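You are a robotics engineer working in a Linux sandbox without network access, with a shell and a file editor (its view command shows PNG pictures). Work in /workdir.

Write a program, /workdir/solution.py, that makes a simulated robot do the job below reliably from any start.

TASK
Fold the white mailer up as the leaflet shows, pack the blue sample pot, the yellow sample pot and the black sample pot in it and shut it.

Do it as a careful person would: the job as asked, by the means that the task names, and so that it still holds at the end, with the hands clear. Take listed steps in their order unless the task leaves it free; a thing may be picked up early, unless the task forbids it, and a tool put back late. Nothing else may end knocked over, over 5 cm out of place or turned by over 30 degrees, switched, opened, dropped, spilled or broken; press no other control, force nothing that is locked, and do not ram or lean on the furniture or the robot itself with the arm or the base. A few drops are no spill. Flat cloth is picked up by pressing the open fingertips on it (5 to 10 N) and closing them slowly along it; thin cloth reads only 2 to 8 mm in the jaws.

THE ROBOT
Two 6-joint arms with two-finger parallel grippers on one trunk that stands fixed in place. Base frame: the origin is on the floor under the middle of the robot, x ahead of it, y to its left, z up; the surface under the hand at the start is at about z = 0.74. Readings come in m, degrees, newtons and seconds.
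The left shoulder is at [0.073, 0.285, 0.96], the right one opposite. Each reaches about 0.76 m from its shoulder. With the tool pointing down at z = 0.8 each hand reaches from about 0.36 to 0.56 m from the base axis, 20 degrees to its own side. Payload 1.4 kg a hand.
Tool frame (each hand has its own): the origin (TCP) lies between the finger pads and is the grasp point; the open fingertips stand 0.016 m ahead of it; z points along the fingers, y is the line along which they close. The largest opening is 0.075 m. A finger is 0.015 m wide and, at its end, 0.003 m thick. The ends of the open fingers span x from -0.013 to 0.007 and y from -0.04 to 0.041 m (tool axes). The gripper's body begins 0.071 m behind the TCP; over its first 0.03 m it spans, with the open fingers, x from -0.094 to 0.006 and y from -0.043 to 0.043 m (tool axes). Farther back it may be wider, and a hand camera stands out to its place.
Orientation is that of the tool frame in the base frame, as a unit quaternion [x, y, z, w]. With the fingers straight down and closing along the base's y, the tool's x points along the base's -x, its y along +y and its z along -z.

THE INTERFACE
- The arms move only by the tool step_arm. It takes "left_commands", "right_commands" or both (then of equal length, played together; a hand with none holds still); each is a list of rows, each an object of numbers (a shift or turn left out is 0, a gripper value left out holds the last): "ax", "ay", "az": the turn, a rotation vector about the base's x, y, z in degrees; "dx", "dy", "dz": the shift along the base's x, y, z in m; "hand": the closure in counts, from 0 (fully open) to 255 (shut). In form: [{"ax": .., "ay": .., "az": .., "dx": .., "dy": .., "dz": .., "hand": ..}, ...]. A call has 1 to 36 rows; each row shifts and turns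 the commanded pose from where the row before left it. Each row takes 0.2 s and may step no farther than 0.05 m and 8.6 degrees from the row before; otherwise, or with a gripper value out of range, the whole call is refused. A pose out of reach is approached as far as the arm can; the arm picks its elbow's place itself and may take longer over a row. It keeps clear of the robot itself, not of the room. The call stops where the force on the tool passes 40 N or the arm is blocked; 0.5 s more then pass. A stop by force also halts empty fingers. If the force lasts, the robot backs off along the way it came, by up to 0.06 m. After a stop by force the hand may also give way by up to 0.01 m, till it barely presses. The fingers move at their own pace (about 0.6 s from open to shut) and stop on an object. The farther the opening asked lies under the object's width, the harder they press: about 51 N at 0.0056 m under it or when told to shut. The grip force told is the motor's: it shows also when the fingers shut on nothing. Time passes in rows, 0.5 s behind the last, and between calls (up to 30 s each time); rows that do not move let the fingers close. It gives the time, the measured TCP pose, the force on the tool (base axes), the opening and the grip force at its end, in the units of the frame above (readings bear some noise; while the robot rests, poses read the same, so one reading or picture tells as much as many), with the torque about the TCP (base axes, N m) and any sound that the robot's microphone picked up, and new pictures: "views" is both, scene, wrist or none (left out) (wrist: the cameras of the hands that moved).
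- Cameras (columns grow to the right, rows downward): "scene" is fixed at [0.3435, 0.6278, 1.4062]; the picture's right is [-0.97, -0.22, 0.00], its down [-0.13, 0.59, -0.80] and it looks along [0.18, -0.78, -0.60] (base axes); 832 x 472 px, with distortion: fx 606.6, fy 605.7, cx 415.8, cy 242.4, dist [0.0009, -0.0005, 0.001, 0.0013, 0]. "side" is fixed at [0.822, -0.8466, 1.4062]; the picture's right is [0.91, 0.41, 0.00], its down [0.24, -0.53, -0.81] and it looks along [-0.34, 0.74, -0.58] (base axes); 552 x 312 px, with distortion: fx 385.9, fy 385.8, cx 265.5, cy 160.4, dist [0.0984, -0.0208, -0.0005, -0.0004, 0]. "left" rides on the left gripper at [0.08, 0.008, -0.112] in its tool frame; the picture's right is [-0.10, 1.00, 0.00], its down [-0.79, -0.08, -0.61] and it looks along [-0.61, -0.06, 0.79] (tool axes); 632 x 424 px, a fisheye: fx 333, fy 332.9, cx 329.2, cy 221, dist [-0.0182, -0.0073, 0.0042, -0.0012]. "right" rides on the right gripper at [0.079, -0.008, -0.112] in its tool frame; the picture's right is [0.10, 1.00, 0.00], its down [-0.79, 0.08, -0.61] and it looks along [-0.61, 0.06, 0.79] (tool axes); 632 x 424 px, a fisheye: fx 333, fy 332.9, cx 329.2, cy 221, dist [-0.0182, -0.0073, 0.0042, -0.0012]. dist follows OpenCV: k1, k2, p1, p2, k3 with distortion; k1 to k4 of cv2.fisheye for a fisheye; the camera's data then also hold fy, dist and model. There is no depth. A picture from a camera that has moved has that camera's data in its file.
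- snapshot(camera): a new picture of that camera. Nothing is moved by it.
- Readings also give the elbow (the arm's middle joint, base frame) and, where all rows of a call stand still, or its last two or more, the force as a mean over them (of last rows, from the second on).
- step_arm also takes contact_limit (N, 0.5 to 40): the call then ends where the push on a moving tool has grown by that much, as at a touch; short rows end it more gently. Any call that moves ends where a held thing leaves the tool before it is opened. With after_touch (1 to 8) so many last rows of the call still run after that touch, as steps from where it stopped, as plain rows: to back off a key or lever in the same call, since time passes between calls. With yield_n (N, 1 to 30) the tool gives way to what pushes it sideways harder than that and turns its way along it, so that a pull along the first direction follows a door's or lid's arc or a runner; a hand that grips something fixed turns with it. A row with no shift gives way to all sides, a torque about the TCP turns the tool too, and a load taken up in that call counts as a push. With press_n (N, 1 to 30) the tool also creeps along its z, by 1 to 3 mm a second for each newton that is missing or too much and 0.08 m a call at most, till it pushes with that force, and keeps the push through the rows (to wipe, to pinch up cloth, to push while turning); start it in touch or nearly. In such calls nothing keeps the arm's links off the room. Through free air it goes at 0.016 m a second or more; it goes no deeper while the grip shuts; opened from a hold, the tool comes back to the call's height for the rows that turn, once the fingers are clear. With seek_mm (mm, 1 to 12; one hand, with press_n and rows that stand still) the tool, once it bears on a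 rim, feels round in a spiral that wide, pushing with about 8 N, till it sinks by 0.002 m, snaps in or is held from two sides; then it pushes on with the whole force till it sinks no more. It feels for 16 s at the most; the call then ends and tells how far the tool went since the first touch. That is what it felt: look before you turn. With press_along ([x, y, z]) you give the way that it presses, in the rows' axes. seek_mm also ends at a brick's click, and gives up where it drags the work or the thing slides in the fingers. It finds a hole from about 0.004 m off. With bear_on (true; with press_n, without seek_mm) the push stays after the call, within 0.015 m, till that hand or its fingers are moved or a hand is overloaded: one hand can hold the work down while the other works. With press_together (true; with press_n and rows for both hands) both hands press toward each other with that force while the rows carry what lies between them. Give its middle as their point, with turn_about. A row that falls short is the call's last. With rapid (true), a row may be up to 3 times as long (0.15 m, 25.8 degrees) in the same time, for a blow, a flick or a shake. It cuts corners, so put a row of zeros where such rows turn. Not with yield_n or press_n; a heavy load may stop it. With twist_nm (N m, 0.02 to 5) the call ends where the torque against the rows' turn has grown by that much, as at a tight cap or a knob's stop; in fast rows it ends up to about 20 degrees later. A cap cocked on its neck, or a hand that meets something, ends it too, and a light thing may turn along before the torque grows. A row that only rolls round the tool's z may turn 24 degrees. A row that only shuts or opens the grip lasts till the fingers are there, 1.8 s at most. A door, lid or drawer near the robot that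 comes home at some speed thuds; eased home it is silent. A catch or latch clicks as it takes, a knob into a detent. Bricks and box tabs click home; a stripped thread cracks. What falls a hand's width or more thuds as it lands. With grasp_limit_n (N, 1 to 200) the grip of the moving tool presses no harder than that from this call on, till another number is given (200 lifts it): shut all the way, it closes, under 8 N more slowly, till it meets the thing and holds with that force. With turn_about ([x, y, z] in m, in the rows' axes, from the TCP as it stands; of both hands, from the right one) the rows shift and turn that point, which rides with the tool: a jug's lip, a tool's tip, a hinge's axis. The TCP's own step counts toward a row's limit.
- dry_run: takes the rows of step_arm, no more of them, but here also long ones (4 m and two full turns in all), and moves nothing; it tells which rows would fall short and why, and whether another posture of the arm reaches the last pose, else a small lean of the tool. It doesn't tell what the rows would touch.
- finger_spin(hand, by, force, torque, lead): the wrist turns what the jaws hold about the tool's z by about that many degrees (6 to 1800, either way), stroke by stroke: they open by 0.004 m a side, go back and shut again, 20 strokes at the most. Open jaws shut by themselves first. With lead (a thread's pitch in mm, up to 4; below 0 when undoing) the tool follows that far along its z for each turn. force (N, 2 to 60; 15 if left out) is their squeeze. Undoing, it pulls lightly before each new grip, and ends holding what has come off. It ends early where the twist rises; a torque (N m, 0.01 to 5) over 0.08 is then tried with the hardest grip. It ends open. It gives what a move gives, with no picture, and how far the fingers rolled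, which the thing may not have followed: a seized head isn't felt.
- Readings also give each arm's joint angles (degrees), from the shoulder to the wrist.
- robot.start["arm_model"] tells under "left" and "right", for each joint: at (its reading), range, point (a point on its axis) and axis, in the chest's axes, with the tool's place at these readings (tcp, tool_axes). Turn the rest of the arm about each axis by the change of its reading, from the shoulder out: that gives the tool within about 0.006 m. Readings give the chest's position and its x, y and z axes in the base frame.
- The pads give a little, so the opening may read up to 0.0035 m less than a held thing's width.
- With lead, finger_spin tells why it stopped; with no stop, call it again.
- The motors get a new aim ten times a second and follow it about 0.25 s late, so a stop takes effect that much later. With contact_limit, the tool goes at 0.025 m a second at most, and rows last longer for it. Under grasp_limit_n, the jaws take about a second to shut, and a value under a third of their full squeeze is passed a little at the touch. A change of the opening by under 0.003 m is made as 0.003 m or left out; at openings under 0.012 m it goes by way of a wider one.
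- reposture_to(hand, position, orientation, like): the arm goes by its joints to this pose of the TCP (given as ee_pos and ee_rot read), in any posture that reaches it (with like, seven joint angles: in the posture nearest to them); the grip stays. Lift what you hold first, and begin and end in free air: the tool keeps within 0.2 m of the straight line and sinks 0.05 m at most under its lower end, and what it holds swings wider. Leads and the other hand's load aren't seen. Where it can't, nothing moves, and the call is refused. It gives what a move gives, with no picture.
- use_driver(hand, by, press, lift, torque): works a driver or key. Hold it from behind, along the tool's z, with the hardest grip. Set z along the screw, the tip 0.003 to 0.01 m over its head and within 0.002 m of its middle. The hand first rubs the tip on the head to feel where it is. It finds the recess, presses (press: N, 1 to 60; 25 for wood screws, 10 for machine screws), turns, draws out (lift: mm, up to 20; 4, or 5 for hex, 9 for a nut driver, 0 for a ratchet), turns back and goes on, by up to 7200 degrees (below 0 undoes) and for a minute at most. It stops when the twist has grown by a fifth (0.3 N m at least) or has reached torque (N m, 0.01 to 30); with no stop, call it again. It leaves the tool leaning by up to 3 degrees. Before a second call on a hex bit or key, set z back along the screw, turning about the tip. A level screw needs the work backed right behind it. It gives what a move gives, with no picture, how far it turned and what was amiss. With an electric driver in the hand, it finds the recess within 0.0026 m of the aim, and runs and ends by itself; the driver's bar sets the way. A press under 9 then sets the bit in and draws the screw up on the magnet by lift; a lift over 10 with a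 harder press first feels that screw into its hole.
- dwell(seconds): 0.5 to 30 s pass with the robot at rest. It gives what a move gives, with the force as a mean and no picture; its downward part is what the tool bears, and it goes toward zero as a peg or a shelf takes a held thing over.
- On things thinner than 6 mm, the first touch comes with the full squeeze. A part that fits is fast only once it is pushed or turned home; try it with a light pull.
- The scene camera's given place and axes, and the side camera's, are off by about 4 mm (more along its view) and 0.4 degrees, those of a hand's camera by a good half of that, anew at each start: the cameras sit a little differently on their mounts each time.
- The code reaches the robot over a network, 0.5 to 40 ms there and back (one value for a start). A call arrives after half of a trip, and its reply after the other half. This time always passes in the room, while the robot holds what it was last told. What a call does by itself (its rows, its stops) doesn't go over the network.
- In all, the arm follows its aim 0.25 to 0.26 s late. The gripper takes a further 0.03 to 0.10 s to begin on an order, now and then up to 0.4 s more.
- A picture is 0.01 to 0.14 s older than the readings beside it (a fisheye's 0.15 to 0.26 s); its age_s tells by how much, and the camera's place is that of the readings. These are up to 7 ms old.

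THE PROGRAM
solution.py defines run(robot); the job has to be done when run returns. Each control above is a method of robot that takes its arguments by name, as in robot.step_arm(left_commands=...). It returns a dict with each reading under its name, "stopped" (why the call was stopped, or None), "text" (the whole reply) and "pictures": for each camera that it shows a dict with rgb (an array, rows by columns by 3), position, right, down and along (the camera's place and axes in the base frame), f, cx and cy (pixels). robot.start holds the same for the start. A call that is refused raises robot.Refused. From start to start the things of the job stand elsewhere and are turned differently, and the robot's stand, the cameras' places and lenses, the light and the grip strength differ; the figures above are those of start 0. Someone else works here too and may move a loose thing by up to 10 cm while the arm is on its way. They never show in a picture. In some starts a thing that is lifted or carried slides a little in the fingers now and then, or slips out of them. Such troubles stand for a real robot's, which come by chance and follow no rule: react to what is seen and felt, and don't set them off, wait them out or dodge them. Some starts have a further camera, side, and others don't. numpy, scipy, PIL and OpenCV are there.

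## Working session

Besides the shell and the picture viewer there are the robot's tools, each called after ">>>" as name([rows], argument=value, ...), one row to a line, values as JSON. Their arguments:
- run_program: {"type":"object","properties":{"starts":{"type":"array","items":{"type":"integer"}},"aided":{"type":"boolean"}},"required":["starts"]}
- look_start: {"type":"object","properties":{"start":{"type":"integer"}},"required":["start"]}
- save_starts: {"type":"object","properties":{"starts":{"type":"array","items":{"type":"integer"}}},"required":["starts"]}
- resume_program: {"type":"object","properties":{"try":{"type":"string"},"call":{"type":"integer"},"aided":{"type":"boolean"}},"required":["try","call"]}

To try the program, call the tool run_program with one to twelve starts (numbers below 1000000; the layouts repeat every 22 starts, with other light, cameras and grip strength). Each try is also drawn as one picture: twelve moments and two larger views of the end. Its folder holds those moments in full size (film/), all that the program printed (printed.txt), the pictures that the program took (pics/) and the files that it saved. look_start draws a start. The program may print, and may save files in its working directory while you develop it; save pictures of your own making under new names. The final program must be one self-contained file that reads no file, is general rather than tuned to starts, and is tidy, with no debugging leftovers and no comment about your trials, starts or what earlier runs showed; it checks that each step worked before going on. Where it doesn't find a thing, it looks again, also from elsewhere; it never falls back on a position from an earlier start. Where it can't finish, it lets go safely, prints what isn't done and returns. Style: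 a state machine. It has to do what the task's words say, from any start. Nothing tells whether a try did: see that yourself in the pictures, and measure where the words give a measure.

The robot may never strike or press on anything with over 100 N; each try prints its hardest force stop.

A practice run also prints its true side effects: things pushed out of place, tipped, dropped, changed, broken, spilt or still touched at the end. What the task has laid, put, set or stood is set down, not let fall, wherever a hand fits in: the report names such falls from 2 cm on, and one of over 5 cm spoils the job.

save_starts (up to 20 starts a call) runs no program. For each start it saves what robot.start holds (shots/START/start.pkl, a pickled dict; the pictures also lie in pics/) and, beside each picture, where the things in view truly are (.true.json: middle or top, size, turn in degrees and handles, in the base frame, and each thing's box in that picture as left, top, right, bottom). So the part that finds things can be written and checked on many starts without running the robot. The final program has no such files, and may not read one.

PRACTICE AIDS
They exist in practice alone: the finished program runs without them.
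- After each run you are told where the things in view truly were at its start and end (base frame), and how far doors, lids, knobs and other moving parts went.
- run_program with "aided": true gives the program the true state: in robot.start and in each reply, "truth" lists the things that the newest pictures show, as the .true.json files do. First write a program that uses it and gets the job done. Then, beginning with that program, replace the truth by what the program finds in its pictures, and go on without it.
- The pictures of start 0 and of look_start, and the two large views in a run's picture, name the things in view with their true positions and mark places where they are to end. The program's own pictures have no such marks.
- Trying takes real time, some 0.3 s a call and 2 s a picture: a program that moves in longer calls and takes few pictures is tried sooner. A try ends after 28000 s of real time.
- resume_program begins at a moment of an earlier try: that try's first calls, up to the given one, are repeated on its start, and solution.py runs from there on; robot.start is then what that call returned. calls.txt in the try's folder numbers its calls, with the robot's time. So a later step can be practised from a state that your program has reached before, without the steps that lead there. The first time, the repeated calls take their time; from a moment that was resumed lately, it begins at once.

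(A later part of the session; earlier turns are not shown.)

```bash
cd /workdir && sed -n 1,520p solution.py
```

```text
"""Folds a flat mailer, packs three sample pots in it and shuts it.

Lengths are in mm, angles in degrees and forces in N. The mailer's frame lies in the middle of
its base, with x toward the lid, y to the left and z up from the table.
"""
import re
from collections import Counter, namedtuple

import cv2
import numpy as np
from scipy.linalg import block_diag
from scipy.ndimage import gaussian_filter, map_coordinates
from scipy.spatial.transform import Rotation

HANDS = ('left', 'right')
SIDE = {'left': 1, 'right': -1}
OTHER = {'left': 'right', 'right': 'left'}
POTS = ('blue', 'yellow', 'black')
TABLE = 740.0
TIP = np.array([-1.5, 0.0, 17.0])  # the fingertips, in the tool's frame
OPEN = 75.0
POT_HEIGHT = 24.0


class Stuck(Exception):
    """The job can't go on."""


# ---------------------------------------------------------------- geometry

def rot(vector):
    """The matrix of a rotation vector in radians."""
    return cv2.Rodrigues(np.asarray(vector, float))[0]


def rotvec(matrix):
    return Rotation.from_matrix(matrix).as_rotvec()


def rx(angle):
    return rot([np.radians(angle), 0, 0])


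def ry(angle):
    return rot([0, np.radians(angle), 0])


def rz(angle):
    return rot([0, 0, np.radians(angle)])


def polar(angle, radius=1.0):
    return radius * np.array([np.cos(np.radians(angle)), np.sin(np.radians(angle))])


def wrap(angle):
    return (angle + 180) % 360 - 180


def unit(vectors):
    return vectors / (np.linalg.norm(vectors, axis=-1, keepdims=True) + 1e-12)


def tool(heading, pitch=0, roll=0):
    """Fingers down, then swung toward the heading by pitch and to the left of it by roll."""
    return rz(heading) @ rx(roll) @ ry(-pitch) @ np.diag([-1.0, 1.0, -1.0])


class Frame:
    """A place p and axes R; frame @ other composes frames or maps points."""

    def __init__(self, p=(0, 0, 0), R=np.eye(3)):
        self.p = np.array(p, float)
        self.R = R

    def __matmul__(self, other):
        if isinstance(other, Frame):
            return Frame(self @ other.p, self.R @ other.R)
        return np.asarray(other, float) @ self.R.T + self.p

    def inv(self):
        return Frame(-self.R.T @ self.p, self.R.T)

    @property
    def yaw(self):
        return np.degrees(np.arctan2(-self.R[0, 1], self.R[1, 1]))

    def nudged(self, twist, pivot=None):
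        """Shifted by twist[:3] and turned by twist[3:] (radians) about the pivot."""
        pivot = self.p if pivot is None else pivot
        turn = rot(twist[3:])
        return Frame(pivot + twist[:3] + turn @ (self.p - pivot), turn @ self.R)

    def twist_to(self, other):
        return np.r_[other.p - self.p, rotvec(other.R @ self.R.T)]

    def toward(self, other, share, pivot=(0, 0, 0)):
        """Part of the way to another frame, with the local point pivot going straight."""
        start = self @ pivot
        twist = np.r_[other @ pivot - start, rotvec(other.R @ self.R.T)]
        return self.nudged(share * twist, start)


def on_table(x, y, yaw):
    return Frame((x, y, TABLE), rz(yaw))


WORLD = on_table(0, 0, 0)


# ---------------------------------------------------------------- the mailer

Panel = namedtuple('Panel', 'parent pivot axis outline normals')
# Along outlines: how wide the card's cut side looks, and whether the face is turned from the light.
Edges = namedtuple('Edges', 'points normals tangents cuts shaded panels')
CARD = 3.0


def make_panels():
    """The flat blank: each panel with its hinge and its counter-clockwise outline."""
    panels = {}

    def add(name, parent, pivot, axis, outline):
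        outline = cv2.convexHull(np.array(outline, np.float32))[:, 0].astype(float)
        normals = unit(np.roll(outline, -1, 0) - outline) @ [[0, -1], [1, 0]]
        panels[name] = Panel(parent, np.r_[pivot, CARD / 2], np.r_[axis, 0.0], outline, normals)

    def mirrored(points, sx, sy):
        return [(sx * x, sy * y) for x, y in points]

    def rectangle(x0, x1, y0, y1):
        return [(x0, y0), (x1, y0), (x1, y1), (x0, y1)]

    tuck = [(244, 76.7), (280, 76.7), (289, 75), (296, 70), (300, 63), (300.7, 56)]
    ear = [(64.8, 90), (122.6, 90), (120.4, 122), (107.7, 146), (68.5, 146), (64.8, 142)]
    wing = [(127, 82), (237.5, 82), (218.7, 134.6), (178, 134.6), (150, 117), (140, 108),
            (134, 100), (129, 90)]
    inner = [(-59.2, 163.1), (59.2, 163.1), (56.3, 223), (-56.3, 223)]
    add('base', None, (0, 0), (0, 0), rectangle(-61.5, 61.5, -93.2, 93.2))
    add('front wall', 'base', (-61.5, 0), (0, 1), rectangle(-124.3, -61.5, -90, 90))
    add('back wall', 'base', (61.5, 0), (0, -1), rectangle(61.5, 124.5, -90, 90))
    add('lid', 'back wall', (124.5, 0), (0, -1), rectangle(124.5, 244, -82, 82))
    add('tuck flap', 'lid', (244, 0), (0, -1), tuck + mirrored(tuck, 1, -1))
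    for side, m in SIDE.items():
        add(side + ' front ear', 'front wall', (0, 90 * m), (m, 0), mirrored(ear, -1, m))
        add(side + ' back ear', 'back wall', (0, 90 * m), (m, 0), mirrored(ear, 1, m))
        add(side + ' wing', 'lid', (0, 82 * m), (m, 0), mirrored(wing, 1, m))
        add(side + ' outer wall', 'base', (0, 93.2 * m), (m, 0),
            rectangle(-63, 63, 93.2 * m, 156.2 * m))
        add(side + ' wall top', side + ' outer wall', (0, 156.2 * m), (m, 0),
            rectangle(-59.2, 59.2, 156.2 * m, 163.1 * m))
        add(side + ' inner wall', side + ' wall top', (0, 163.1 * m), (m, 0),
            mirrored(inner, 1, m))
    return panels


PANELS = make_panels()
HINGES = list(PANELS)[1:]
OUTLINE = np.vstack([np.c_[p.outline, np.zeros(len(p.outline))] for p in PANELS.values()])


def within(panel, points, margin=0.0):
    """Which points of the flat blank lie on the panel, grown by the margin."""
    reach = (panel.outline * panel.normals).sum(1) + margin
    return (points[..., :2] @ panel.normals.T <= reach).all(-1)


def chain(name):
    """The hinges between a panel and the base."""
    return [] if name == 'base' else [name] + chain(PANELS[name].parent)


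def outline_samples(name, spacing=5.0):
    """Points round a panel, their outward normals, and the panel across each (or '')."""
    panel = PANELS[name]
    points, normals = [], []
    for a, b, normal in zip(panel.outline, np.roll(panel.outline, -1, 0), panel.normals):
        count = int(np.linalg.norm(b - a) / spacing)
        for i in range(count):
            points.append(np.r_[a + (b - a) * (i + 0.5) / count, CARD / 2])
            normals.append(np.r_[normal, 0])
    points, normals = np.array(points), np.array(normals)
    across = np.full(len(points), '', object)
    for other in PANELS:
        if other != name:
            across[within(PANELS[other], points + 0.5 * normals)] = other
    return points, normals, across


SAMPLES = {name: outline_samples(name) for name in PANELS}
CARRIES = np.array([[hinge in chain(name) for hinge in HINGES] for name in PANELS])


class Mailer:
    """Where the mailer's base lies and how far each hinge is folded."""

    def __init__(self, pose, angles=None):
        self.pose = pose
        self.angles = dict.fromkeys(HINGES, 0.0) | (angles or {})

    def changed(self, pose=None, angles=None):
        return Mailer(pose or self.pose, self.angles | (angles or {}))

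    def frames(self):
        """For each panel, the map from the flat blank to the room."""
        frames = {'base': self.pose}
        for name in HINGES:
            panel = PANELS[name]
            turn = rot(panel.axis * np.radians(self.angles[name]))
            frames[name] = frames[panel.parent] @ Frame(panel.pivot - turn @ panel.pivot, turn)
        return frames

    def hides(self, points, eye):
        """Which points the card hides from the eye."""
        hidden = np.zeros(len(points), bool)
        distance = np.linalg.norm(points - eye, axis=1)
        for name, frame in self.frames().items():
            inverse = frame.inv()
            a, b = inverse @ points, inverse @ eye
            share = (CARD / 2 - a[:, 2]) / (b[2] - a[:, 2] + 1e-9)
            crosses = (share * distance > 4) & (share < 1) & (abs(a[:, 2] - CARD / 2) > 1.6)
            hidden |= crosses & within(PANELS[name], a + share[:, None] * (b - a), 1.5)
        return hidden

    def edges(self, eye, below='base'):
        """The outlines that an eye sees, of a panel and those that hang on it."""
        frames = self.frames()
        facing = {name: unit(eye - frame @ SAMPLES[name][0].mean(0)) @ frame.R[:, 2]
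                  for name, frame in frames.items()}
        parts = []
        for number, (name, frame) in enumerate(frames.items()):
            covered = name.endswith('ear') and self.angles[name.split()[0] + ' inner wall'] > 60
            if covered or below not in chain(name) + ['base']:
                continue
            points, normals, across = SAMPLES[name]
            rim = np.isin(across, [other for other in PANELS if facing[other] * facing[name] < 0])
            keep = ((across == '') | rim) & (abs(facing[name]) > 0.12)
            face = np.sign(facing[name]) * frame.R[:, 2]
            normals = normals @ frame.R.T
            tangents = np.cross(frame.R[:, 2], normals)
            out = unit(np.cross(tangents, eye - frame @ points))
            out *= np.sign((out * normals).sum(1))[:, None]
            points = frame @ points + np.where(rim[:, None], out, face) * CARD / 2
            cuts = ~rim * np.maximum(-CARD * out @ face, 0)
            flags = np.tile([face[2] < 0.8, number], (len(points), 1))
            parts.append(np.c_[points, out, tangents, cuts, flags][keep])
        parts = np.vstack(parts)
        parts = parts[~self.hides(parts[:, :3], eye)]
        return Edges(*np.split(parts[:, :9], 3, 1), parts[:, 9], *parts[:, 10:].T.astype(int))
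# ---------------------------------------------------------------- vision

class Picture:
    """A white-balanced picture, with its camera's pose and how uncertain that is."""

    def __init__(self, data, pose, pivot, spread, obstacles):
        self.lens = data
        self.pose = self.believed = pose
        self.pivot, self.spread, self.obstacles = pivot, spread, obstacles
        rgb = gaussian_filter(data['rgb'].astype(np.float32), (0.7, 0.7, 0))
        low = rgb.min(-1)
        self.rgb = rgb / rgb[low >= np.percentile(low, 93)].mean(0)
        low, high = self.rgb.min(-1), self.rgb.max(-1)
        self.white = np.maximum(low - 0.5 * (high - low), 0)
        self.green = (self.rgb[..., 1] - self.rgb[..., 0]) / (high + 0.1)
        self.blind = np.zeros(low.shape, np.uint8)
        if data['model'] == 'fisheye':
            self.blind = self.gripper_mask(high)

    @staticmethod
    def gripper_mask(brightness):
        """The dark things that reach the picture's border: the own fingers and the lens's rim."""
        dark = cv2.morphologyEx(np.uint8(brightness < 0.33), cv2.MORPH_OPEN, np.ones((5, 5)))
        labels = cv2.connectedComponents(dark)[1]
        border = np.unique(np.r_[labels[-1], labels[0, [0, -1]]])
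        return cv2.dilate(np.uint8(np.isin(labels, border[border > 0])), np.ones((7, 7)))

    def project(self, points):
        x, y, z = np.moveaxis(self.pose.inv() @ points, -1, 0)
        lens, d = self.lens, self.lens['dist']
        if lens['model'] == 'fisheye':
            radius = np.hypot(x, y) + 1e-9
            angle = np.minimum(np.arctan2(radius, z), 1.5)
            scale = angle * np.polyval([d[3], d[2], d[1], d[0], 1], angle ** 2) / radius
            u, v = x * scale, y * scale
        else:
            x, y = x / np.maximum(z, 1), y / np.maximum(z, 1)
            r2 = np.minimum(x * x + y * y, 2)
            scale = np.polyval([d[4], d[1], d[0], 1], r2)
            u = x * scale + 2 * d[2] * x * y + d[3] * (r2 + 2 * x * x)
            v = y * scale + 2 * d[3] * x * y + d[2] * (r2 + 2 * y * y)
        return np.stack([lens['f'] * u + lens['cx'], lens['fy'] * v + lens['cy']], -1)

    def read(self, layer, pixels):
        """A layer's values at the pixels; NaN where the camera is blind."""
        where = [pixels[..., 1], pixels[..., 0]]
        values = map_coordinates(layer, where, order=1, cval=np.nan)
        return np.where(map_coordinates(self.blind, where, order=0, cval=1), np.nan, values)

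    def unblocked(self, points):
        """Which points no arm hides."""
        rays = points - self.pose.p
        length, rays = np.linalg.norm(rays, axis=-1), unit(rays)
        clear = np.ones(length.shape, bool)
        for centre, radius in self.obstacles:
            centre = centre - self.pose.p
            along = rays @ centre
            clear &= (along < 0) | (along > length) | (centre @ centre - along ** 2 > radius ** 2)
        return clear

    def profiles(self, mailer, below, reach):
        """Across each edge in view, how sharply the card ends at offsets of up to reach."""
        edges = mailer.edges(self.pose.p, below)
        pixels = self.project(edges.points)
        keep = self.unblocked(edges.points) & np.isfinite(self.read(self.white, pixels))
        edges, pixels = Edges(*(values[keep] for values in edges)), pixels[keep]
        slopes = self.project(edges.points[:, None] + np.eye(3)) - pixels[:, None]
        across = unit(np.einsum('nij,ni->nj', slopes, edges.tangents)) @ [[0, -1], [1, 0]]
        gains = np.einsum('nij,nj->ni', slopes, across)
        sign = np.sign((gains * edges.normals).sum(1))[:, None]
        across, gains = across * sign, gains * sign
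        scale = np.linalg.norm(gains, axis=1)
        limit = np.clip(reach * scale, 1.5, 60)[:, None]
        count = int(2 * limit.max(initial=2)) + 3
        offsets = np.arange(-count, count + 1) / 2
        line = pixels[:, None] + offsets[:, None] * across[:, None]
        far_side = line + (across * (edges.cuts * scale)[:, None])[:, None]
        white, beyond, green = (self.read(layer, where) for layer, where in (
            (self.white, line), (self.white, far_side), (self.green, far_side)))

        def fall(values):
            return (values[:, :-4] - values[:, 4:]) / (0.3 + values[:, :-4] + values[:, 4:])

        shaded = edges.shaded[:, None]
        drop = np.fmax(fall(white) * (shaded | (white[:, :-4] > 0.25)),
                       shaded * np.fmax(-0.8 * fall(beyond), green[:, 4:] - green[:, :-4]))
        offsets = offsets[2:-2]
        drop = np.nan_to_num(drop) * (1 - 0.3 * np.minimum(abs(offsets) / limit, 1) ** 2)
        drop[abs(offsets) > limit + 0.5] = 0
        return edges.points, edges.panels, gains, offsets, drop

    def measure(self, mailer, reach):
        """Edge points, their panels, pixels per mm of shift, and the offsets found (or NaN)."""
        points, panels, gains, offsets, drop = self.profiles(mailer, 'base', reach)
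        best = np.clip(drop.argmax(1), 1, len(offsets) - 2)
        a, b, c = (drop[np.arange(len(best)), best + k] for k in (-1, 0, 1))
        found = offsets[best] + 0.25 * np.clip((a - c) / np.minimum(a - 2 * b + c, -1e-6), -1, 1)
        found[(b < 0.05) | (a <= 0) | (c <= 0)] = np.nan
        return points, panels, gains, found

    def evidence(self, mailer, below='base', reach=1.5):
        """For each edge point in view, from 0 to 1, how well the picture bears it out."""
        drop = self.profiles(mailer, below, reach)[-1]
        return np.clip((drop.max(1) - 0.02) / 0.08, 0, 1)


def support(pictures, mailer, below='base'):
    """The share of the edges in view that the pictures bear out, and their number."""
    evidence = np.concatenate([picture.evidence(mailer, below) for picture in pictures])
    return evidence.sum() / (len(evidence) + 1), len(evidence)


def refine(pictures, mailer, loose, slack, reaches):
    """Fits the mailer's pose, its hinges and the cameras' poses to the edges in the pictures.

    loose is how far the pose may be off (shifts, then turns in radians), slack the same for the
    hinges, in degrees. Gives the mailer, each camera's correction and that one's covariance.
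    """
    hinge_spread = np.radians([slack.get(name, 1.0) for name in HINGES])
    prior = np.linalg.inv(block_diag(np.diag(np.r_[loose, hinge_spread] ** 2),
                                     *[picture.spread for picture in pictures]))
    first = 6 + len(HINGES)
    total = np.zeros(len(prior))
    for picture in pictures:
        picture.pose = picture.believed
    for reach in reaches:
        frames = mailer.frames()
        pivots = np.array([frames[name] @ PANELS[name].pivot for name in HINGES])
        axes = np.array([frames[name].R @ PANELS[name].axis for name in HINGES])
        blocks = []
        for k, picture in enumerate(pictures):
            points, panels, gains, found = picture.measure(mailer, reach)
            rows = np.zeros((len(points), len(prior)))
            rows[:, :6] = np.c_[gains, np.cross(points - mailer.pose.p, gains)]
            swing = np.cross(axes, points[:, None] - pivots)
            rows[:, 6:first] = np.einsum('nhi,ni->nh', swing, gains) * CARRIES[panels]
            rows[:, first + 6 * k:][:, :6] = -np.c_[gains, np.cross(points - picture.pivot, gains)]
            noise = np.hypot(0.4, 0.4 * np.linalg.norm(gains, axis=1))
            blocks.append((np.c_[rows, found] / noise[:, None])[np.isfinite(found)])
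        rows, found = np.vstack(blocks)[:, :-1], np.vstack(blocks)[:, -1]
        step = np.zeros(len(prior))
        for width in np.geomspace(reach * 2, max(reach / 4, 1), 6):
            weights = 1 / (1 + ((found - rows @ step) / width) ** 2) / (8 * max(reach / 3, 1) ** 2)
            information = prior + rows.T @ (weights[:, None] * rows)
            step = np.linalg.solve(information, rows.T @ (weights * found) - prior @ total)
        total += step
        angles = {name: mailer.angles[name] + np.degrees(change)
                  for name, change in zip(HINGES, step[6:first])}
        mailer = Mailer(mailer.pose.nudged(step[:6]), angles)
        for picture, twist in zip(pictures, step[first:].reshape(-1, 6)):
            picture.pose = picture.pose.nudged(twist, picture.pivot)
    covariance = np.linalg.inv(information)
    return mailer, total[first:].reshape(-1, 6), [
        covariance[k:k + 6, k:k + 6] for k in range(first, len(prior), 6)]


def scan(pictures, mailer, hinge, low, high):
    """The mailer with that hinge at the angle, from low to high, that fits the pictures best."""
    def score(candidate):
        return sum((picture.evidence(candidate, hinge) - 0.45).sum() for picture in pictures)

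    return max((mailer.changed(angles={hinge: angle}) for angle in np.arange(low, high + 1, 3.0)),
               key=score)


def search(pictures, mailer, shift, turn, pitch):
    """The mailer moved to the best place on a grid of shifts and turns about its present one."""
    steps = np.arange(-(shift // pitch), shift // pitch + 1) * pitch
    shifts = np.array([(x, y, 0) for x in steps for y in steps])
    count = int(np.ceil(turn / (0.35 * pitch)))
    poses = [mailer.pose @ Frame(R=rz(angle)) for angle in np.linspace(-turn, turn, 2 * count + 1)]
    scores = np.zeros((len(poses), len(shifts)))
    for picture in pictures:
        for k, pose in enumerate(poses):
            points, normals = (a[::3] for a in mailer.changed(pose).edges(picture.pose.p)[:2])
            inside, outside = (
                picture.read(picture.white, picture.project(shifts[:, None] + points + away))
                for away in (-0.6 * pitch * normals, 0.6 * pitch * normals))
            contrast = (inside - outside) / (0.3 + inside + outside)
            scores[k] += np.nansum(np.clip(contrast, -0.15, 0.15) - 0.03, 1)
    k, j = np.unravel_index(scores.argmax(), scores.shape)
    return mailer.changed(Frame(poses[k].p + shifts[j], poses[k].R))


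def grid(x0, x1, y0, y1, pitch, height=0.0):
    x, y = np.meshgrid(np.arange(x0, x1, pitch), np.arange(y0, y1, pitch), indexing='ij')
    return np.dstack([x, y, np.full(x.shape, TABLE + height)])


def from_above(picture, points):
    """The colours at a grid of points, as red, green and blue layers; NaN where not in view."""
    pixels = picture.project(points)
    clear = picture.unblocked(points)
    return [np.where(clear, picture.read(picture.rgb[..., k], pixels), np.nan) for k in range(3)]


def ring_mean(layer, inner, outer, pitch):
    steps = np.arange(-(outer // pitch), outer // pitch + 1) * pitch
    radius = np.hypot(*np.meshgrid(steps, steps))
    kernel = np.float32((radius >= inner) & (radius <= outer))
    return cv2.filter2D(np.nan_to_num(layer).astype(np.float32), -1, kernel / kernel.sum())


def pot_scores(picture, points, pitch, colour):
    """How much each point looks like the middle of that pot's cap: a label in a coloured ring."""
    red, green, blue = from_above(picture, points)
    high = np.maximum(np.maximum(red, green), blue)
    low = np.minimum(np.minimum(red, green), blue)
    tint = {'blue': 5 * (np.minimum(blue - red - 0.3 * high, blue - green - 0.05 * high)) / high,
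            'yellow': 5 * (np.minimum(green - blue - 0.2 * high, red - green + 0.05)) / high,
            'black': np.minimum(6 * (0.42 - high), 25 * (0.07 - green + red))}[colour]
    tint = np.clip(tint, 0, 1)
    label = np.clip(4 * (low - 0.5 * (high - low) - 0.3), 0, 1)
    ring = ring_mean(tint, 16.5, 21, pitch) - ring_mean(tint, 32, 40, pitch)
    middle = ring_mean(label, 0, 15, pitch) - ring_mean(label, 16.5, 21, pitch)
    steep = np.clip((unit(picture.pose.p - points)[..., 2] - 0.35) / 0.25, 0, 1)
    return steep * np.clip(1.8 * ring, 0, 1) * np.maximum(middle, 0)


def find_pot(pictures, colour, points, pitch, allowed=True):
    """The likeliest place of a pot among a grid of points, and its score from 0 to 1."""
    scores = np.array([pot_scores(picture, points, pitch, colour) for picture in pictures])
    scores = scores * allowed
    total = gaussian_filter(scores ** 2, (0, 6 / pitch, 6 / pitch)).sum(0)
    near = np.linalg.norm(points - points.reshape(-1, 3)[total.argmax()], axis=-1) < 15
    best = max(scores * near, key=np.max)
    weights = np.maximum(best - 0.8 * best.max(), 0)[..., None] + 1e-12
    return (points * weights).sum((0, 1))[:2] / weights.sum(), best.max()


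class Table:
    """The table top's extent, and where on it something else stands."""
    PITCH = 5.0
    POINTS = grid(100, 950, -700, 700, PITCH)

    def __init__(self, pictures, mailer, known):
        bare = np.zeros(self.POINTS.shape[:2], bool)
        for picture in pictures:
            red, green, blue = from_above(picture, self.POINTS)
            bare |= (green > 1.15 * red) & (green > 1.04 * blue) & (green > 0.15)
        bare = cv2.morphologyEx(np.uint8(bare), cv2.MORPH_OPEN, np.ones((3, 3)))
        if not bare.any():
            raise Stuck('the table was not found')
        extent = np.zeros_like(bare)
        flat = mailer.pose.inv() @ self.POINTS
        loose = np.any([within(panel, flat, 20) for panel in PANELS.values()], 0)
        for place in known:
            loose |= np.linalg.norm(self.POINTS[..., :2] - place, axis=-1) < 50
        labels = cv2.connectedComponents(np.uint8(bare | loose))[1]
        top = bare & (labels == np.bincount(labels[bare > 0]).argmax())
        cv2.fillConvexPoly(extent, cv2.convexHull(cv2.findNonZero(top)), 1)
        free = cv2.morphologyEx(np.uint8(top | loose), cv2.MORPH_CLOSE, np.ones((7, 7)))
        self.inside = cv2.distanceTransform(extent, cv2.DIST_L2, 5) * self.PITCH
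        self.room = cv2.distanceTransform(free & extent, cv2.DIST_L2, 5) * self.PITCH
        x, y = self.POINTS[..., 0], self.POINTS[..., 1]
        behind = np.uint8((free == 0) & (x > 550))
        self.far = x[(behind > 0) & (abs(y) < 300)].min(initial=950)
        self.inside *= 1 - cv2.morphologyEx(behind, cv2.MORPH_OPEN, np.ones((17, 17)))

    def value(self, layer, points):
        cells = (np.asarray(points)[..., :2] - self.POINTS[0, 0, :2]) / self.PITCH
        return map_coordinates(layer, np.moveaxis(cells, -1, 0), order=1)


# ---------------------------------------------------------------- the robot

JOINTS = [0, 1, 3, 4, 5, 6]
STIFFNESS = np.array([75e3, 75e3, 75e3, 11e3, 11e3, 10e3])  # of the joints, N mm per radian

Way = namedtuple('Way', 'pose jaws step force lever', defaults=(None,) * 5)
```

```bash
cd /workdir && sed -n 520,1060p solution.py
```

```text
class Setback(Exception):
    """A step went wrong in a way that letting go and trying again may mend."""


def way(frame, point, axes, jaws=None, push=None, step=None, lever=TIP):
    """The tool's point lever at a point of the frame, pressing with push; jaws is the opening."""
    axes = frame.R @ axes
    force = None if push is None else frame.R @ push
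    return Way(Frame(frame @ point - axes @ lever, axes), jaws, step, force, lever)


def jaws(opening):
    return Way(jaws=opening)


PAUSE = Way()
Row = namedtuple('Row', 'command jaws way')


def between(start, end, step, turn):
    """Evenly spaced poses after start up to end, at most step and turn apart."""
    twist = start.twist_to(end)
    count = int(np.ceil(max(np.linalg.norm(twist[:3]) / step,
                            np.degrees(np.linalg.norm(twist[3:])) / turn, 0.5) - 1e-3))
    return [start.nudged(twist * k / count) for k in range(1, count + 1)]


def remaining(ways, first):
    """The waypoints from that one on, the first of them with the pose and opening then due."""
    if first == len(ways):
        return []
    due = ways[0]
    for target in ways[1:first + 1]:
        due = (target if target.pose else due)._replace(
            jaws=due.jaws if target.jaws is None else target.jaws)
    return [due, *ways[first + 1:]]


def leaning_out(target, hand):
    """The waypoint with the wrist a little farther from the other arm."""
    twist = np.array([0, 0, 0, -0.1 * SIDE[hand], 0, 0])
    return target._replace(pose=target.pose and target.pose.nudged(twist, target.pose @ TIP))


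class Arm:
    """An arm's kinematics, with a learnt linear model of how far the tool is off its readings."""
    SPREAD = np.r_[[0.025] * 6, [10] * 3, [0.015] * 3, [0.001] * 3, [0.003] * 6, [0.25] * 6,
                   [1] * 12, [2.5] * 3, [0.004] * 3]
    NOISE = np.diag([0.8] * 3 + [0.002] * 3) ** 2

    def __init__(self, start, hand):
        model = start['arm_model'][hand]
        chest = np.array(start['chest position'])
        self.zero = np.radians(model['at'])[JOINTS]
        self.low, self.high = np.radians(model['range'])[JOINTS].T
        self.points = 1000 * (chest + model['point'])[JOINTS]
        self.axes = unit(np.array(model['axis'])[JOINTS])
        self.tool = Frame(1000 * (chest + model['tcp']),
                          Rotation.from_matrix(np.transpose(model['tool_axes'])).as_matrix())
        self.forget()

    def forget(self):
        self.errors = np.zeros(len(self.SPREAD))
        self.covariance = np.diag(self.SPREAD ** 2)

    def links(self, q):
        """The tool's pose, its Jacobian, and each joint's place and link frame."""
        link, places, links = Frame(), [], []
        for point, axis, angle in zip(self.points, self.axes, q - self.zero):
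            places.append(link @ point)
            turn = rot(axis * angle)
            link = link @ Frame(point - turn @ point, turn)
            links.append(link)
        pose = link @ self.tool
        axes = np.array([link.R @ axis for link, axis in zip(links, self.axes)])
        return pose, np.vstack([np.cross(axes, pose.p - places).T, axes.T]), places, links

    def solve(self, pose, q=None):
        """Joint angles for a pose, and the degrees left to their limits (below 0: out of reach)."""
        q = self.zero if q is None else q
        weights = np.array([1, 1, 1, 200, 200, 200])
        for _ in range(50):
            now, jacobian = self.links(q)[:2]
            error, jacobian = weights * now.twist_to(pose), weights[:, None] * jacobian
            if np.linalg.norm(error) < 0.05:
                return q, np.degrees(np.minimum(q - self.low, self.high - q).min())
            step = np.linalg.solve(jacobian.T @ jacobian + 100 * np.eye(6), jacobian.T @ error)
            q = np.clip(q + step / max(1, abs(step).max() / 0.4), self.low - 0.2, self.high + 0.2)
        return q, -90

    def effects(self, q, lag=np.zeros(6), camera=False):
        """The twist of the tool (or of its camera) per unit of each error in the model."""
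        pose, jacobian, places, links = self.links(q)
        masses = [(1, 1.4, (places[1] + places[2]) / 2), (2, 1.0, (places[2] + places[3]) / 2),
                  (3, 0.8, places[4]), (5, 0.8, pose @ (-30, 0, -100))]
        torques = np.array([
            sum(jacobian[3:, j] @ np.cross(centre - places[j], [0, 0, -0.0098 * mass])
                for link, mass, centre in masses if j <= link) for j in range(6)])

        def shifts(axes):
            return np.vstack([axes, np.zeros((3, 3))])

        def turns(centre, axes):
            return np.vstack([np.cross(axes.T, pose.p - centre).T, axes])

        sag, play = jacobian * torques, jacobian * np.tanh(torques / 0.05)
        return np.hstack([jacobian, shifts(np.eye(3)), turns(places[0], np.eye(3)),
                          sag[:, 1:4] * [1, 1, 3], sag[:, 3:], play[:, 3:], jacobian * lag,
                          *[shifts(link.R) for link in links[:4]], camera * shifts(pose.R),
                          camera * turns(pose @ (80, 0, -112), pose.R)])

    def true(self, reading, q, lag=np.zeros(6)):
        return reading.nudged(self.effects(q, lag) @ self.errors)

    def command_for(self, pose, q):
        """The reading at which the tool truly has the pose, and the joint angles there."""
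        for _ in range(2):
            q = self.solve(pose.nudged(-self.effects(q) @ self.errors), q)[0]
        return pose.nudged(-self.effects(q) @ self.errors), q

    def spared(self, pose, q):
        """The pose, tilted about the fingertips as far as the wrist's range demands."""
        excess = q - np.clip(q, self.low + 0.05, self.high - 0.05)
        wrist = [joint for joint in (3, 4) if excess[joint]]
        if not wrist:
            return pose
        tilts = np.vstack([np.cross(np.eye(3), -pose.R @ TIP).T, np.eye(3)])
        gains = np.linalg.lstsq(self.links(q)[1], tilts, rcond=None)[0]
        tilt = np.linalg.lstsq(gains[wrist], -excess[wrist], rcond=None)[0]
        return pose.nudged(np.r_[0, 0, 0, np.clip(tilt, -0.15, 0.15)], pose @ TIP)

    def loaded(self, target, q):
        """The pose to aim for so that the soft joints press with the waypoint's force."""
        if target.force is None:
            return target.pose
        jacobian = self.links(self.solve(target.pose, q)[0])[1]
        wrench = np.r_[target.force, np.cross(target.pose.R @ target.lever, target.force)]
        return target.pose.nudged(jacobian @ (jacobian.T @ wrench / STIFFNESS))

    def learn(self, effects, correction, remaining):
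        """Takes in a camera's measured correction, and the covariance that remains of it."""
        spread = effects @ self.covariance @ effects.T + self.NOISE
        gain = self.covariance @ effects.T @ np.linalg.inv(spread)
        self.errors = self.errors + gain @ correction
        self.covariance = self.covariance - gain @ (spread - remaining) @ gain.T


class Bot:
    """Moves the hands through true poses and takes pictures."""
    HAND_SHAPE = [((-8, 0, -8), 25), ((-30, 0, -45), 50), ((-42, 0, -100), 62),
                  ((-42, 0, -170), 55), ((30, 0, -116), 18), ((56, 0, -118), 18),
                  ((85, 0, -120), 22)]

    def __init__(self, robot):
        self.robot = robot
        self.state = robot.start
        self.arms = {hand: Arm(robot.start, hand) for hand in HANDS}
        self.commands = {hand: self.reading(hand) for hand in HANDS}
        self.adrift = set()  # hands whose commanded pose is unknown, as a row fell short
        self.clicks = 0

    def reading(self, hand):
        return Frame(1000 * np.array(self.state[hand + '_ee_pos']),
                     Rotation.from_quat(self.state[hand + '_ee_rot']).as_matrix())

    def joints(self, hand):
        return np.radians(self.state[hand + '_joint angles'])[JOINTS]

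    def width(self, hand):
        return 1000 * self.state[hand + '_gripper_width']

    def lag(self, hand):
        """How far each joint trails its command."""
        arm, q = self.arms[hand], self.joints(hand)
        lag = arm.solve(self.commands[hand], q)[0] - arm.solve(self.reading(hand), q)[0]
        return np.clip(lag, -0.012, 0.012)

    def pose(self, hand):
        return self.arms[hand].true(self.reading(hand), self.joints(hand), self.lag(hand))

    def aim(self, hand):
        arm, command = self.arms[hand], self.commands[hand]
        return arm.true(command, arm.solve(command, self.joints(hand))[0])

    def elbow(self, hand, target):
        """The elbow's bend at a pose; 0 out of reach, or with the camera too near the chest."""
        arm = self.arms[hand]
        command, q = arm.command_for(target.pose, self.joints(hand))
        q, slack = arm.solve(command, q)
        return np.degrees(q[2]) if slack > 6 and (command @ (89, 0, -121))[0] > 180 else 0

    def rows(self, hand, ways, step, turn):
        """The rows that lead through the waypoints, by at most step and turn each."""
        arm, command, q = self.arms[hand], self.commands[hand], self.joints(hand)
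        pose, rows = self.aim(hand), []
        for number, target in enumerate(ways):
            end = pose if target.pose is None else arm.loaded(target, q)
            for part in between(pose, end, target.step or step, turn):
                goal, q = arm.command_for(part, q)
                for command in between(command, arm.spared(goal, q), 49, 8.55):
                    rows.append(Row(command, target.jaws, number))
            pose = end
        return rows

    def send(self, rows, squeeze):
        arguments = {} if squeeze is None else {'grasp_limit_n': squeeze}
        for hand in rows:
            arguments[hand + '_commands'] = commands = []
            for row in rows[hand]:
                twist = self.commands[hand].twist_to(row.command)
                values = np.r_[twist[:3] / 1000, np.degrees(twist[3:])]
                commands.append(dict(zip(('dx', 'dy', 'dz', 'ax', 'ay', 'az'), values.tolist())))
                if row.jaws is not None:
                    commands[-1]['hand'] = int(255 * (1 - min(row.jaws, OPEN) / OPEN))
                self.commands[hand] = row.command
        self.state = self.robot.step_arm(**arguments)
        heard = re.findall(r'^heard.*', self.state['text'], re.M)
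        self.clicks += sum(line.count('click') for line in heard)

    def anchor(self, hand):
        """Sets a hand's commanded pose to where it is."""
        reading = self.reading(hand)
        try:
            self.state = self.robot.reposture_to(
                hand=hand, position=list(self.state[hand + '_ee_pos']),
                orientation=list(self.state[hand + '_ee_rot']),
                like=list(self.state[hand + '_joint angles']))
        except self.robot.Refused:
            return
        self.commands[hand] = reading
        self.adrift.discard(hand)

    def check_in(self, hands):
        """Anchors those hands in free air that rest far from their commanded poses."""
        for hand in hands:
            if np.linalg.norm(self.reading(hand).p - self.commands[hand].p) > 12:
                self.anchor(hand)

    def play(self, rows, squeeze):
        """Plays rows in step for the hands. Gives the row in which they were cut short, if any."""
        count = max(map(len, rows.values()))
        for path in rows.values():
            path += path[-1:] * (count - len(path))
        for first in range(0, count, 36):
            self.send({hand: path[first:first + 36] for hand, path in rows.items()}, squeeze)
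            text = self.state['text']
            if self.state['stopped']:
                self.commands = {hand: self.reading(hand) for hand in HANDS}
                self.adrift.clear()
                row = re.search(r'stopped in row (\d+)', text)
                return min(first + (int(row[1]) if row else 36), count) - 1
            short = dict(re.findall(r'(left|right) hand out of reach.*?row (\d+)', text))
            if short:
                row = first + min(map(int, short.values())) - 1
                self.commands |= {hand: path[row].command for hand, path in rows.items()}
                self.adrift |= short.keys()
                return row
        return None

    def both(self, ways, step=30, turn=7.5, squeeze=None):
        """Moves each hand through its waypoints, leaving out those that it can't reach."""
        for _ in range(6):
            for hand in self.adrift & ways.keys():
                self.anchor(hand)
            resting = {hand: [Way(self.aim(hand))] for hand in HANDS if hand not in ways}
            rows = {hand: self.rows(hand, ways[hand], step, turn) for hand in ways}
            row, stopped = self.play(rows, squeeze), self.state['stopped']
            if row is None:
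                return
            if stopped and 'left the tool' not in self.state['text']:
                raise Setback(stopped)
            # A flap that moves in the fingers ends the call too: go on from where it stopped.
            crowded = self.adrift & rows.keys() if 'other arm' in self.state['text'] else set()
            ways = {hand: remaining(ways[hand], path[row].way + (hand in self.adrift - crowded))
                    for hand, path in rows.items()} | (resting if stopped else {})
            for hand in crowded:
                rest = Way(self.aim(hand)), *ways[hand]
                ways[hand] = [leaning_out(target, hand) for target in rest]
            ways = {hand: rest for hand, rest in ways.items() if rest}
            if not ways:
                return
        raise Setback('the hands are kept from their way')

    def move(self, hand, *ways, **options):
        self.both({hand: ways}, **options)

    def grip(self, hand, squeeze):
        """Shuts the jaws with that force and gives the opening that is left."""
        self.move(hand, jaws(0), squeeze=squeeze)
        return self.width(hand)

    def make_up(self, hand, target):
        """Aims past a waypoint by as much as friction has kept the hand from it."""
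        for _ in range(2):
            miss = target.pose.p - self.pose(hand).p
            if np.linalg.norm(miss) > 4:
                self.move(hand, Way(Frame(miss) @ self.aim(hand)), PAUSE, step=6)

    def relax(self, hand):
        """Stops a hand pressing."""
        self.move(hand, Way(self.pose(hand)))

    def wait(self, seconds):
        self.state = self.robot.dwell(seconds=seconds)

    def spheres(self, hand):
        """Spheres that roughly fill a hand and its arm."""
        pose = self.pose(hand)
        places = self.arms[hand].links(self.joints(hand))[2]
        joints = [pose @ (-42, 0, -200), places[3], places[2] + [0, 0, 30], places[1]]
        return [(pose @ centre, radius) for centre, radius in self.HAND_SHAPE] + [
            (a + (b - a) * share, 55) for a, b in zip(joints, joints[1:])
            for share in (0.25, 0.5, 0.75, 1)]

    def camera_effects(self, hand):
        return self.arms[hand].effects(self.joints(hand), self.lag(hand), camera=True)

    def picture(self, camera):
        data = self.robot.snapshot(camera=camera)['pictures'][camera]
        axes = Rotation.from_matrix(np.transpose([data['right'], data['down'], data['along']]))
        pose = Frame(1000 * np.array(data['position']), axes.as_matrix())
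        obstacles = [sphere for hand in HANDS if hand != camera for sphere in self.spheres(hand)]
        if camera not in HANDS:
            return Picture(data, pose, pose.p, np.diag([6] * 3 + [0.008] * 3) ** 2, obstacles)
        arm, effects, tcp = self.arms[camera], self.camera_effects(camera), self.reading(camera).p
        twist = effects @ arm.errors
        spread = effects @ arm.covariance @ effects.T + arm.NOISE
        return Picture(data, pose.nudged(twist, tcp), tcp + twist[:3], spread, obstacles)


# ---------------------------------------------------------------- places on the mailer

class Cut:
    """An upright plane across a hinge, with u outward from the origin and z up from the table.

    The jaws close along u. A hand leans outward by lean; finger is 1 for the outer fingertip,
    -1 for the inner one and 0 for the middle, with the fingers gap apart.
    """

    def __init__(self, box, origin, outward, heading, pitch=0):
        self.frame = box @ Frame((*origin, 0), rz(outward))
        self.heading, self.pitch = heading - outward, pitch

    def lever(self, finger, gap):
        return TIP + [0, np.sign(tool(self.heading)[0, 1]) * finger * gap / 2, 0]

    def way(self, point, lean, finger=0, gap=0, jaws=None, push=None, pitch=None):
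        axes = ry(lean) @ tool(self.heading, self.pitch if pitch is None else pitch)
        push = None if push is None else (push[0], 0, push[1])
        return way(self.frame, (point[0], 0, point[1]), axes, jaws, push,
                   lever=self.lever(finger, gap))

    def locate(self, pose, finger=0, gap=0):
        return (self.frame.inv() @ pose @ self.lever(finger, gap))[::2]


def on_flap(angle, radius):
    """In a cut, the point of a flap at that radius from its hinge."""
    return polar(angle, radius) + [0, CARD / 2]


def on_inner_wall(outer, top, inner, radius, below):
    """In a cut, a point of the inner wall, or below its outer face, for these hinge angles."""
    slope = outer + top + inner
    return (on_flap(outer, 63) + polar(outer + top, 6.9) + polar(slope, radius)
            + polar(slope - 90, below))


LID_HINGE = np.array([61.5, 0.0, 64.5])
UPRIGHT_LID = Mailer(Frame(), {'back wall': 90}).frames()['lid']


def lowered(box, angle):
    """The mailer's frame, turned along with a lid that is lowered from upright by the angle."""
    return box @ Frame(LID_HINGE - ry(-angle) @ LID_HINGE, ry(-angle))


def under(lid):
    """The mailer's frame below such a turned one."""
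    return on_table(*(lid @ LID_HINGE - rz(lid.yaw) @ LID_HINGE)[:2], lid.yaw)


def tipped(mailer, angle):
    """The mailer tipped back by the angle, so that it lies on its back wall and lid."""
    hinge, turn = PANELS['back wall'].pivot, ry(angle)
    return mailer.changed(mailer.pose @ Frame(hinge - turn @ hinge, turn), {'back wall': angle})


def astride_lid(lid, hand, x, y, gap, jaws=None, push=None, up=68, pitch=72):
    """A hand that comes from its side of the lid, with its front fingertip at x and y."""
    m = SIDE[hand]
    axes = tool(-90 * m, pitch)
    lever = TIP - [0, np.sign(axes[0, 1]) * gap / 2, 0]
    push = None if push is None else (push[0], m * push[1], 0)
    return way(lid, (x, m * y, LID_HINGE[2] + up), axes, jaws, push, lever=lever)


def nearer_hand(point):
    return 'left' if point[1] > 0 else 'right'


def azimuth(hand, point):
    return np.degrees(np.arctan2(point[1] - 285 * SIDE[hand], point[0] - 70))


def stretch(points):
    """How far points on the table are from the nearer shoulder."""
    return np.hypot(points[..., 0] - 70, abs(points[..., 1]) - 285)


def span(pitch):
    """The stretch at which a hand with that pitch still takes a pot with ease."""
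    return 468 + 4.1 * pitch


# ---------------------------------------------------------------- the job

GRASP = np.array([-5.5, 0.0, 6.0])  # where a pot's cap sits between the pads
CAP = 18.0  # the height of that point on a standing pot
TILT = 9  # at which a pot may be set down
EASY_ELBOW, STEADY_ELBOW = 62, 54  # a straighter arm is unsteady
FULL = 200  # no limit on the squeeze
SETTLE = 6  # seconds in which a held crease takes its set
MIDDLE = (55, 0, 0)  # of the flat blank
HOME = on_table(392, 0, 0)  # where the tray is finished and packed
LIFT = 48  # of a pot that is carried over the table
BERTHS = {'blue': (22, 29, 4, 42), 'yellow': (22, -29, -4, 42), 'black': (-20, 0, 0, 20)}

# For the right hand, mirrored for the left: x, y, height, heading, pitch and roll.
CALIBRATION = [(300, -190, 140, 60, -10, 0), (390, -70, 110, 40, 5, 0), (320, -40, 70, 90, 25, -15),
               (310, 0, 90, 10, 10, 20), (390, 10, 60, 115, 25, -15), (450, -30, 70, 60, 30, 0),
               (500, -110, 60, 20, 25, -20), (510, -100, 90, 100, 10, -25),
               (410, -190, 55, 90, 20, 0), (350, -150, 100, 70, -15, 10),
               (410, -170, 60, 10, 15, 20), (440, -80, 60, 125, 15, -20),
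               (350, -80, 70, -15, 0, 0)]

# For the left hand, mirrored for the right: x, y, heading and pitch.
OVERLOOKS = [(330, 260, 60, 12), (410, 330, 5, 28), (320, 430, 0, 3), (345, 300, -20, 5),
             (410, 250, -15, 28), (410, 380, 20, 28)]

# Places on the flat blank where a fingertip can press to slide it.
SPOTS = np.array([(x, m * y, 0) for m in (1, -1) for x, y in (
    (0, 60), (-35, 125), (35, 125), (0, 190), (-92, 55), (-92, 115), (93, 55), (93, 115),
    (150, 50), (215, 50), (195, 105), (268, 40))] + [(0, 0, 0), (93, 0, 0), (185, 0, 0)], float)


class Job:
    """A state machine: each state is a method that gives the name of the next state."""
    VISITS = 10

    def __init__(self, robot):
        self.bot = Bot(robot)
        self.state = 'survey'
        self.visits = Counter()
        self.mailer = self.table = self.carrying = None
        self.pots, self.lid_in, self.packed, self.latched, self.vacant = {}, {}, [], [], []
        self.first = self.hand = 'right'
        self.holding, self.rolled, self.fast, self.put_in = set(), set(), set(), set()

    def run(self):
        while self.state != 'done':
            self.visits[self.state, self.hand] += 1
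            if self.visits[self.state, self.hand] > self.VISITS:
                raise Stuck('it kept failing')
            try:
                self.state = getattr(self, self.state)()
            except Setback as setback:
                print(f'{self.state}: {setback}')
                self.let_go()

    # ------------------------------------------------------------ looking

    @property
    def box(self):
        return on_table(*self.mailer.pose.p[:2], self.mailer.pose.yaw)

    @property
    def lid(self):
        return self.mailer.frames()['lid'] @ UPRIGHT_LID.inv()

    def angle(self, hinge):
        return self.mailer.angles[hinge]

    def lies_at(self, goal, shift, turn):
        error = self.box.twist_to(goal)
        return np.linalg.norm(error[:3]) < shift and abs(np.degrees(error[5])) < turn

    def expect(self, angles=None, pose=None):
        self.mailer = self.mailer.changed(pose, angles)

    def park(self, *hands):
        self.bot.both({hand: [way(WORLD, (330, 360 * SIDE[hand], 160), tool(0, 15), OPEN)]
                       for hand in hands}, step=45, turn=8.4)
        self.bot.check_in(hands)

    def overlook(self, x, y, heading, pitch):
        """Pictures of the whole table, with each hand over its side."""
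        self.bot.both({hand: [way(WORLD, (x, m * y, 190), tool(m * heading, pitch), OPEN), PAUSE]
                       for hand, m in SIDE.items()}, step=45, turn=8.4)
        return [self.bot.picture(camera) for camera in (*HANDS, 'scene')]

    def viewpoint(self, hand, place, higher=0):
        """A pose from which the hand's camera sees that place past the fingers."""
        heading = -60 * SIDE[hand]
        x, y = place[:2] - polar(heading, 170 + higher)
        return way(WORLD, (np.clip(x, 260, 430), y, 190 + higher), tool(heading, 28), OPEN)

    def fit(self, pictures, mailer, doubts):
        """How well the hands' pictures bear out the mailer that fits best, and that mailer."""
        loose = np.array([15, 15, 0.3, 0.003, 0.003, 0.15])
        if self.holding:
            loose[2:5] = 2, 0.03, 0.03
        elif mailer.pose.p[2] > TABLE + 5:
            loose[2:5] = 5, 0.003, 0.09
        slack = {name: 4.0 for name in set(HINGES) - self.fast if abs(mailer.angles[name]) > 5}
        slack |= dict.fromkeys(doubts, 8.0)
        mailer = refine(pictures, mailer, loose, slack, (16, 10, 6, 4, 2))[0]
        for hinge, (low, high) in doubts.items():
            mailer = scan(pictures, mailer, hinge, low, high)
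        mailer = refine(pictures, mailer, loose, slack, (5, 4, 3, 2, 2))[0]
        return support(pictures[:2], mailer)[0], mailer

    def look(self, doubts=None, still=(), tilts=()):
        """Finds the mailer anew; doubts gives the ranges of the hinges that may stand anyhow.

        Hands that hold the mailer or are named in still take their pictures where they are.
        The mailer may also have tipped back by one of the tilts.
        """
        free = [hand for hand in HANDS if hand not in self.holding and hand not in still]
        expected = self.mailer.changed(self.box)
        doubts = {name: ends for name, ends in (doubts or {}).items() if name not in self.fast}
        for higher in (0, 40, 80):
            if free:
                self.bot.both({hand: [self.viewpoint(hand, self.box.p, higher), PAUSE]
                               for hand in free}, step=45, turn=8.4)
            pictures = [self.bot.picture(hand) for hand in HANDS]
            self.bot.check_in([*free, *still])
            fits = [self.fit(pictures, expected, doubts)]
            fits += [self.fit(pictures, tipped(expected, tilt), {}) for tilt in tilts]
```

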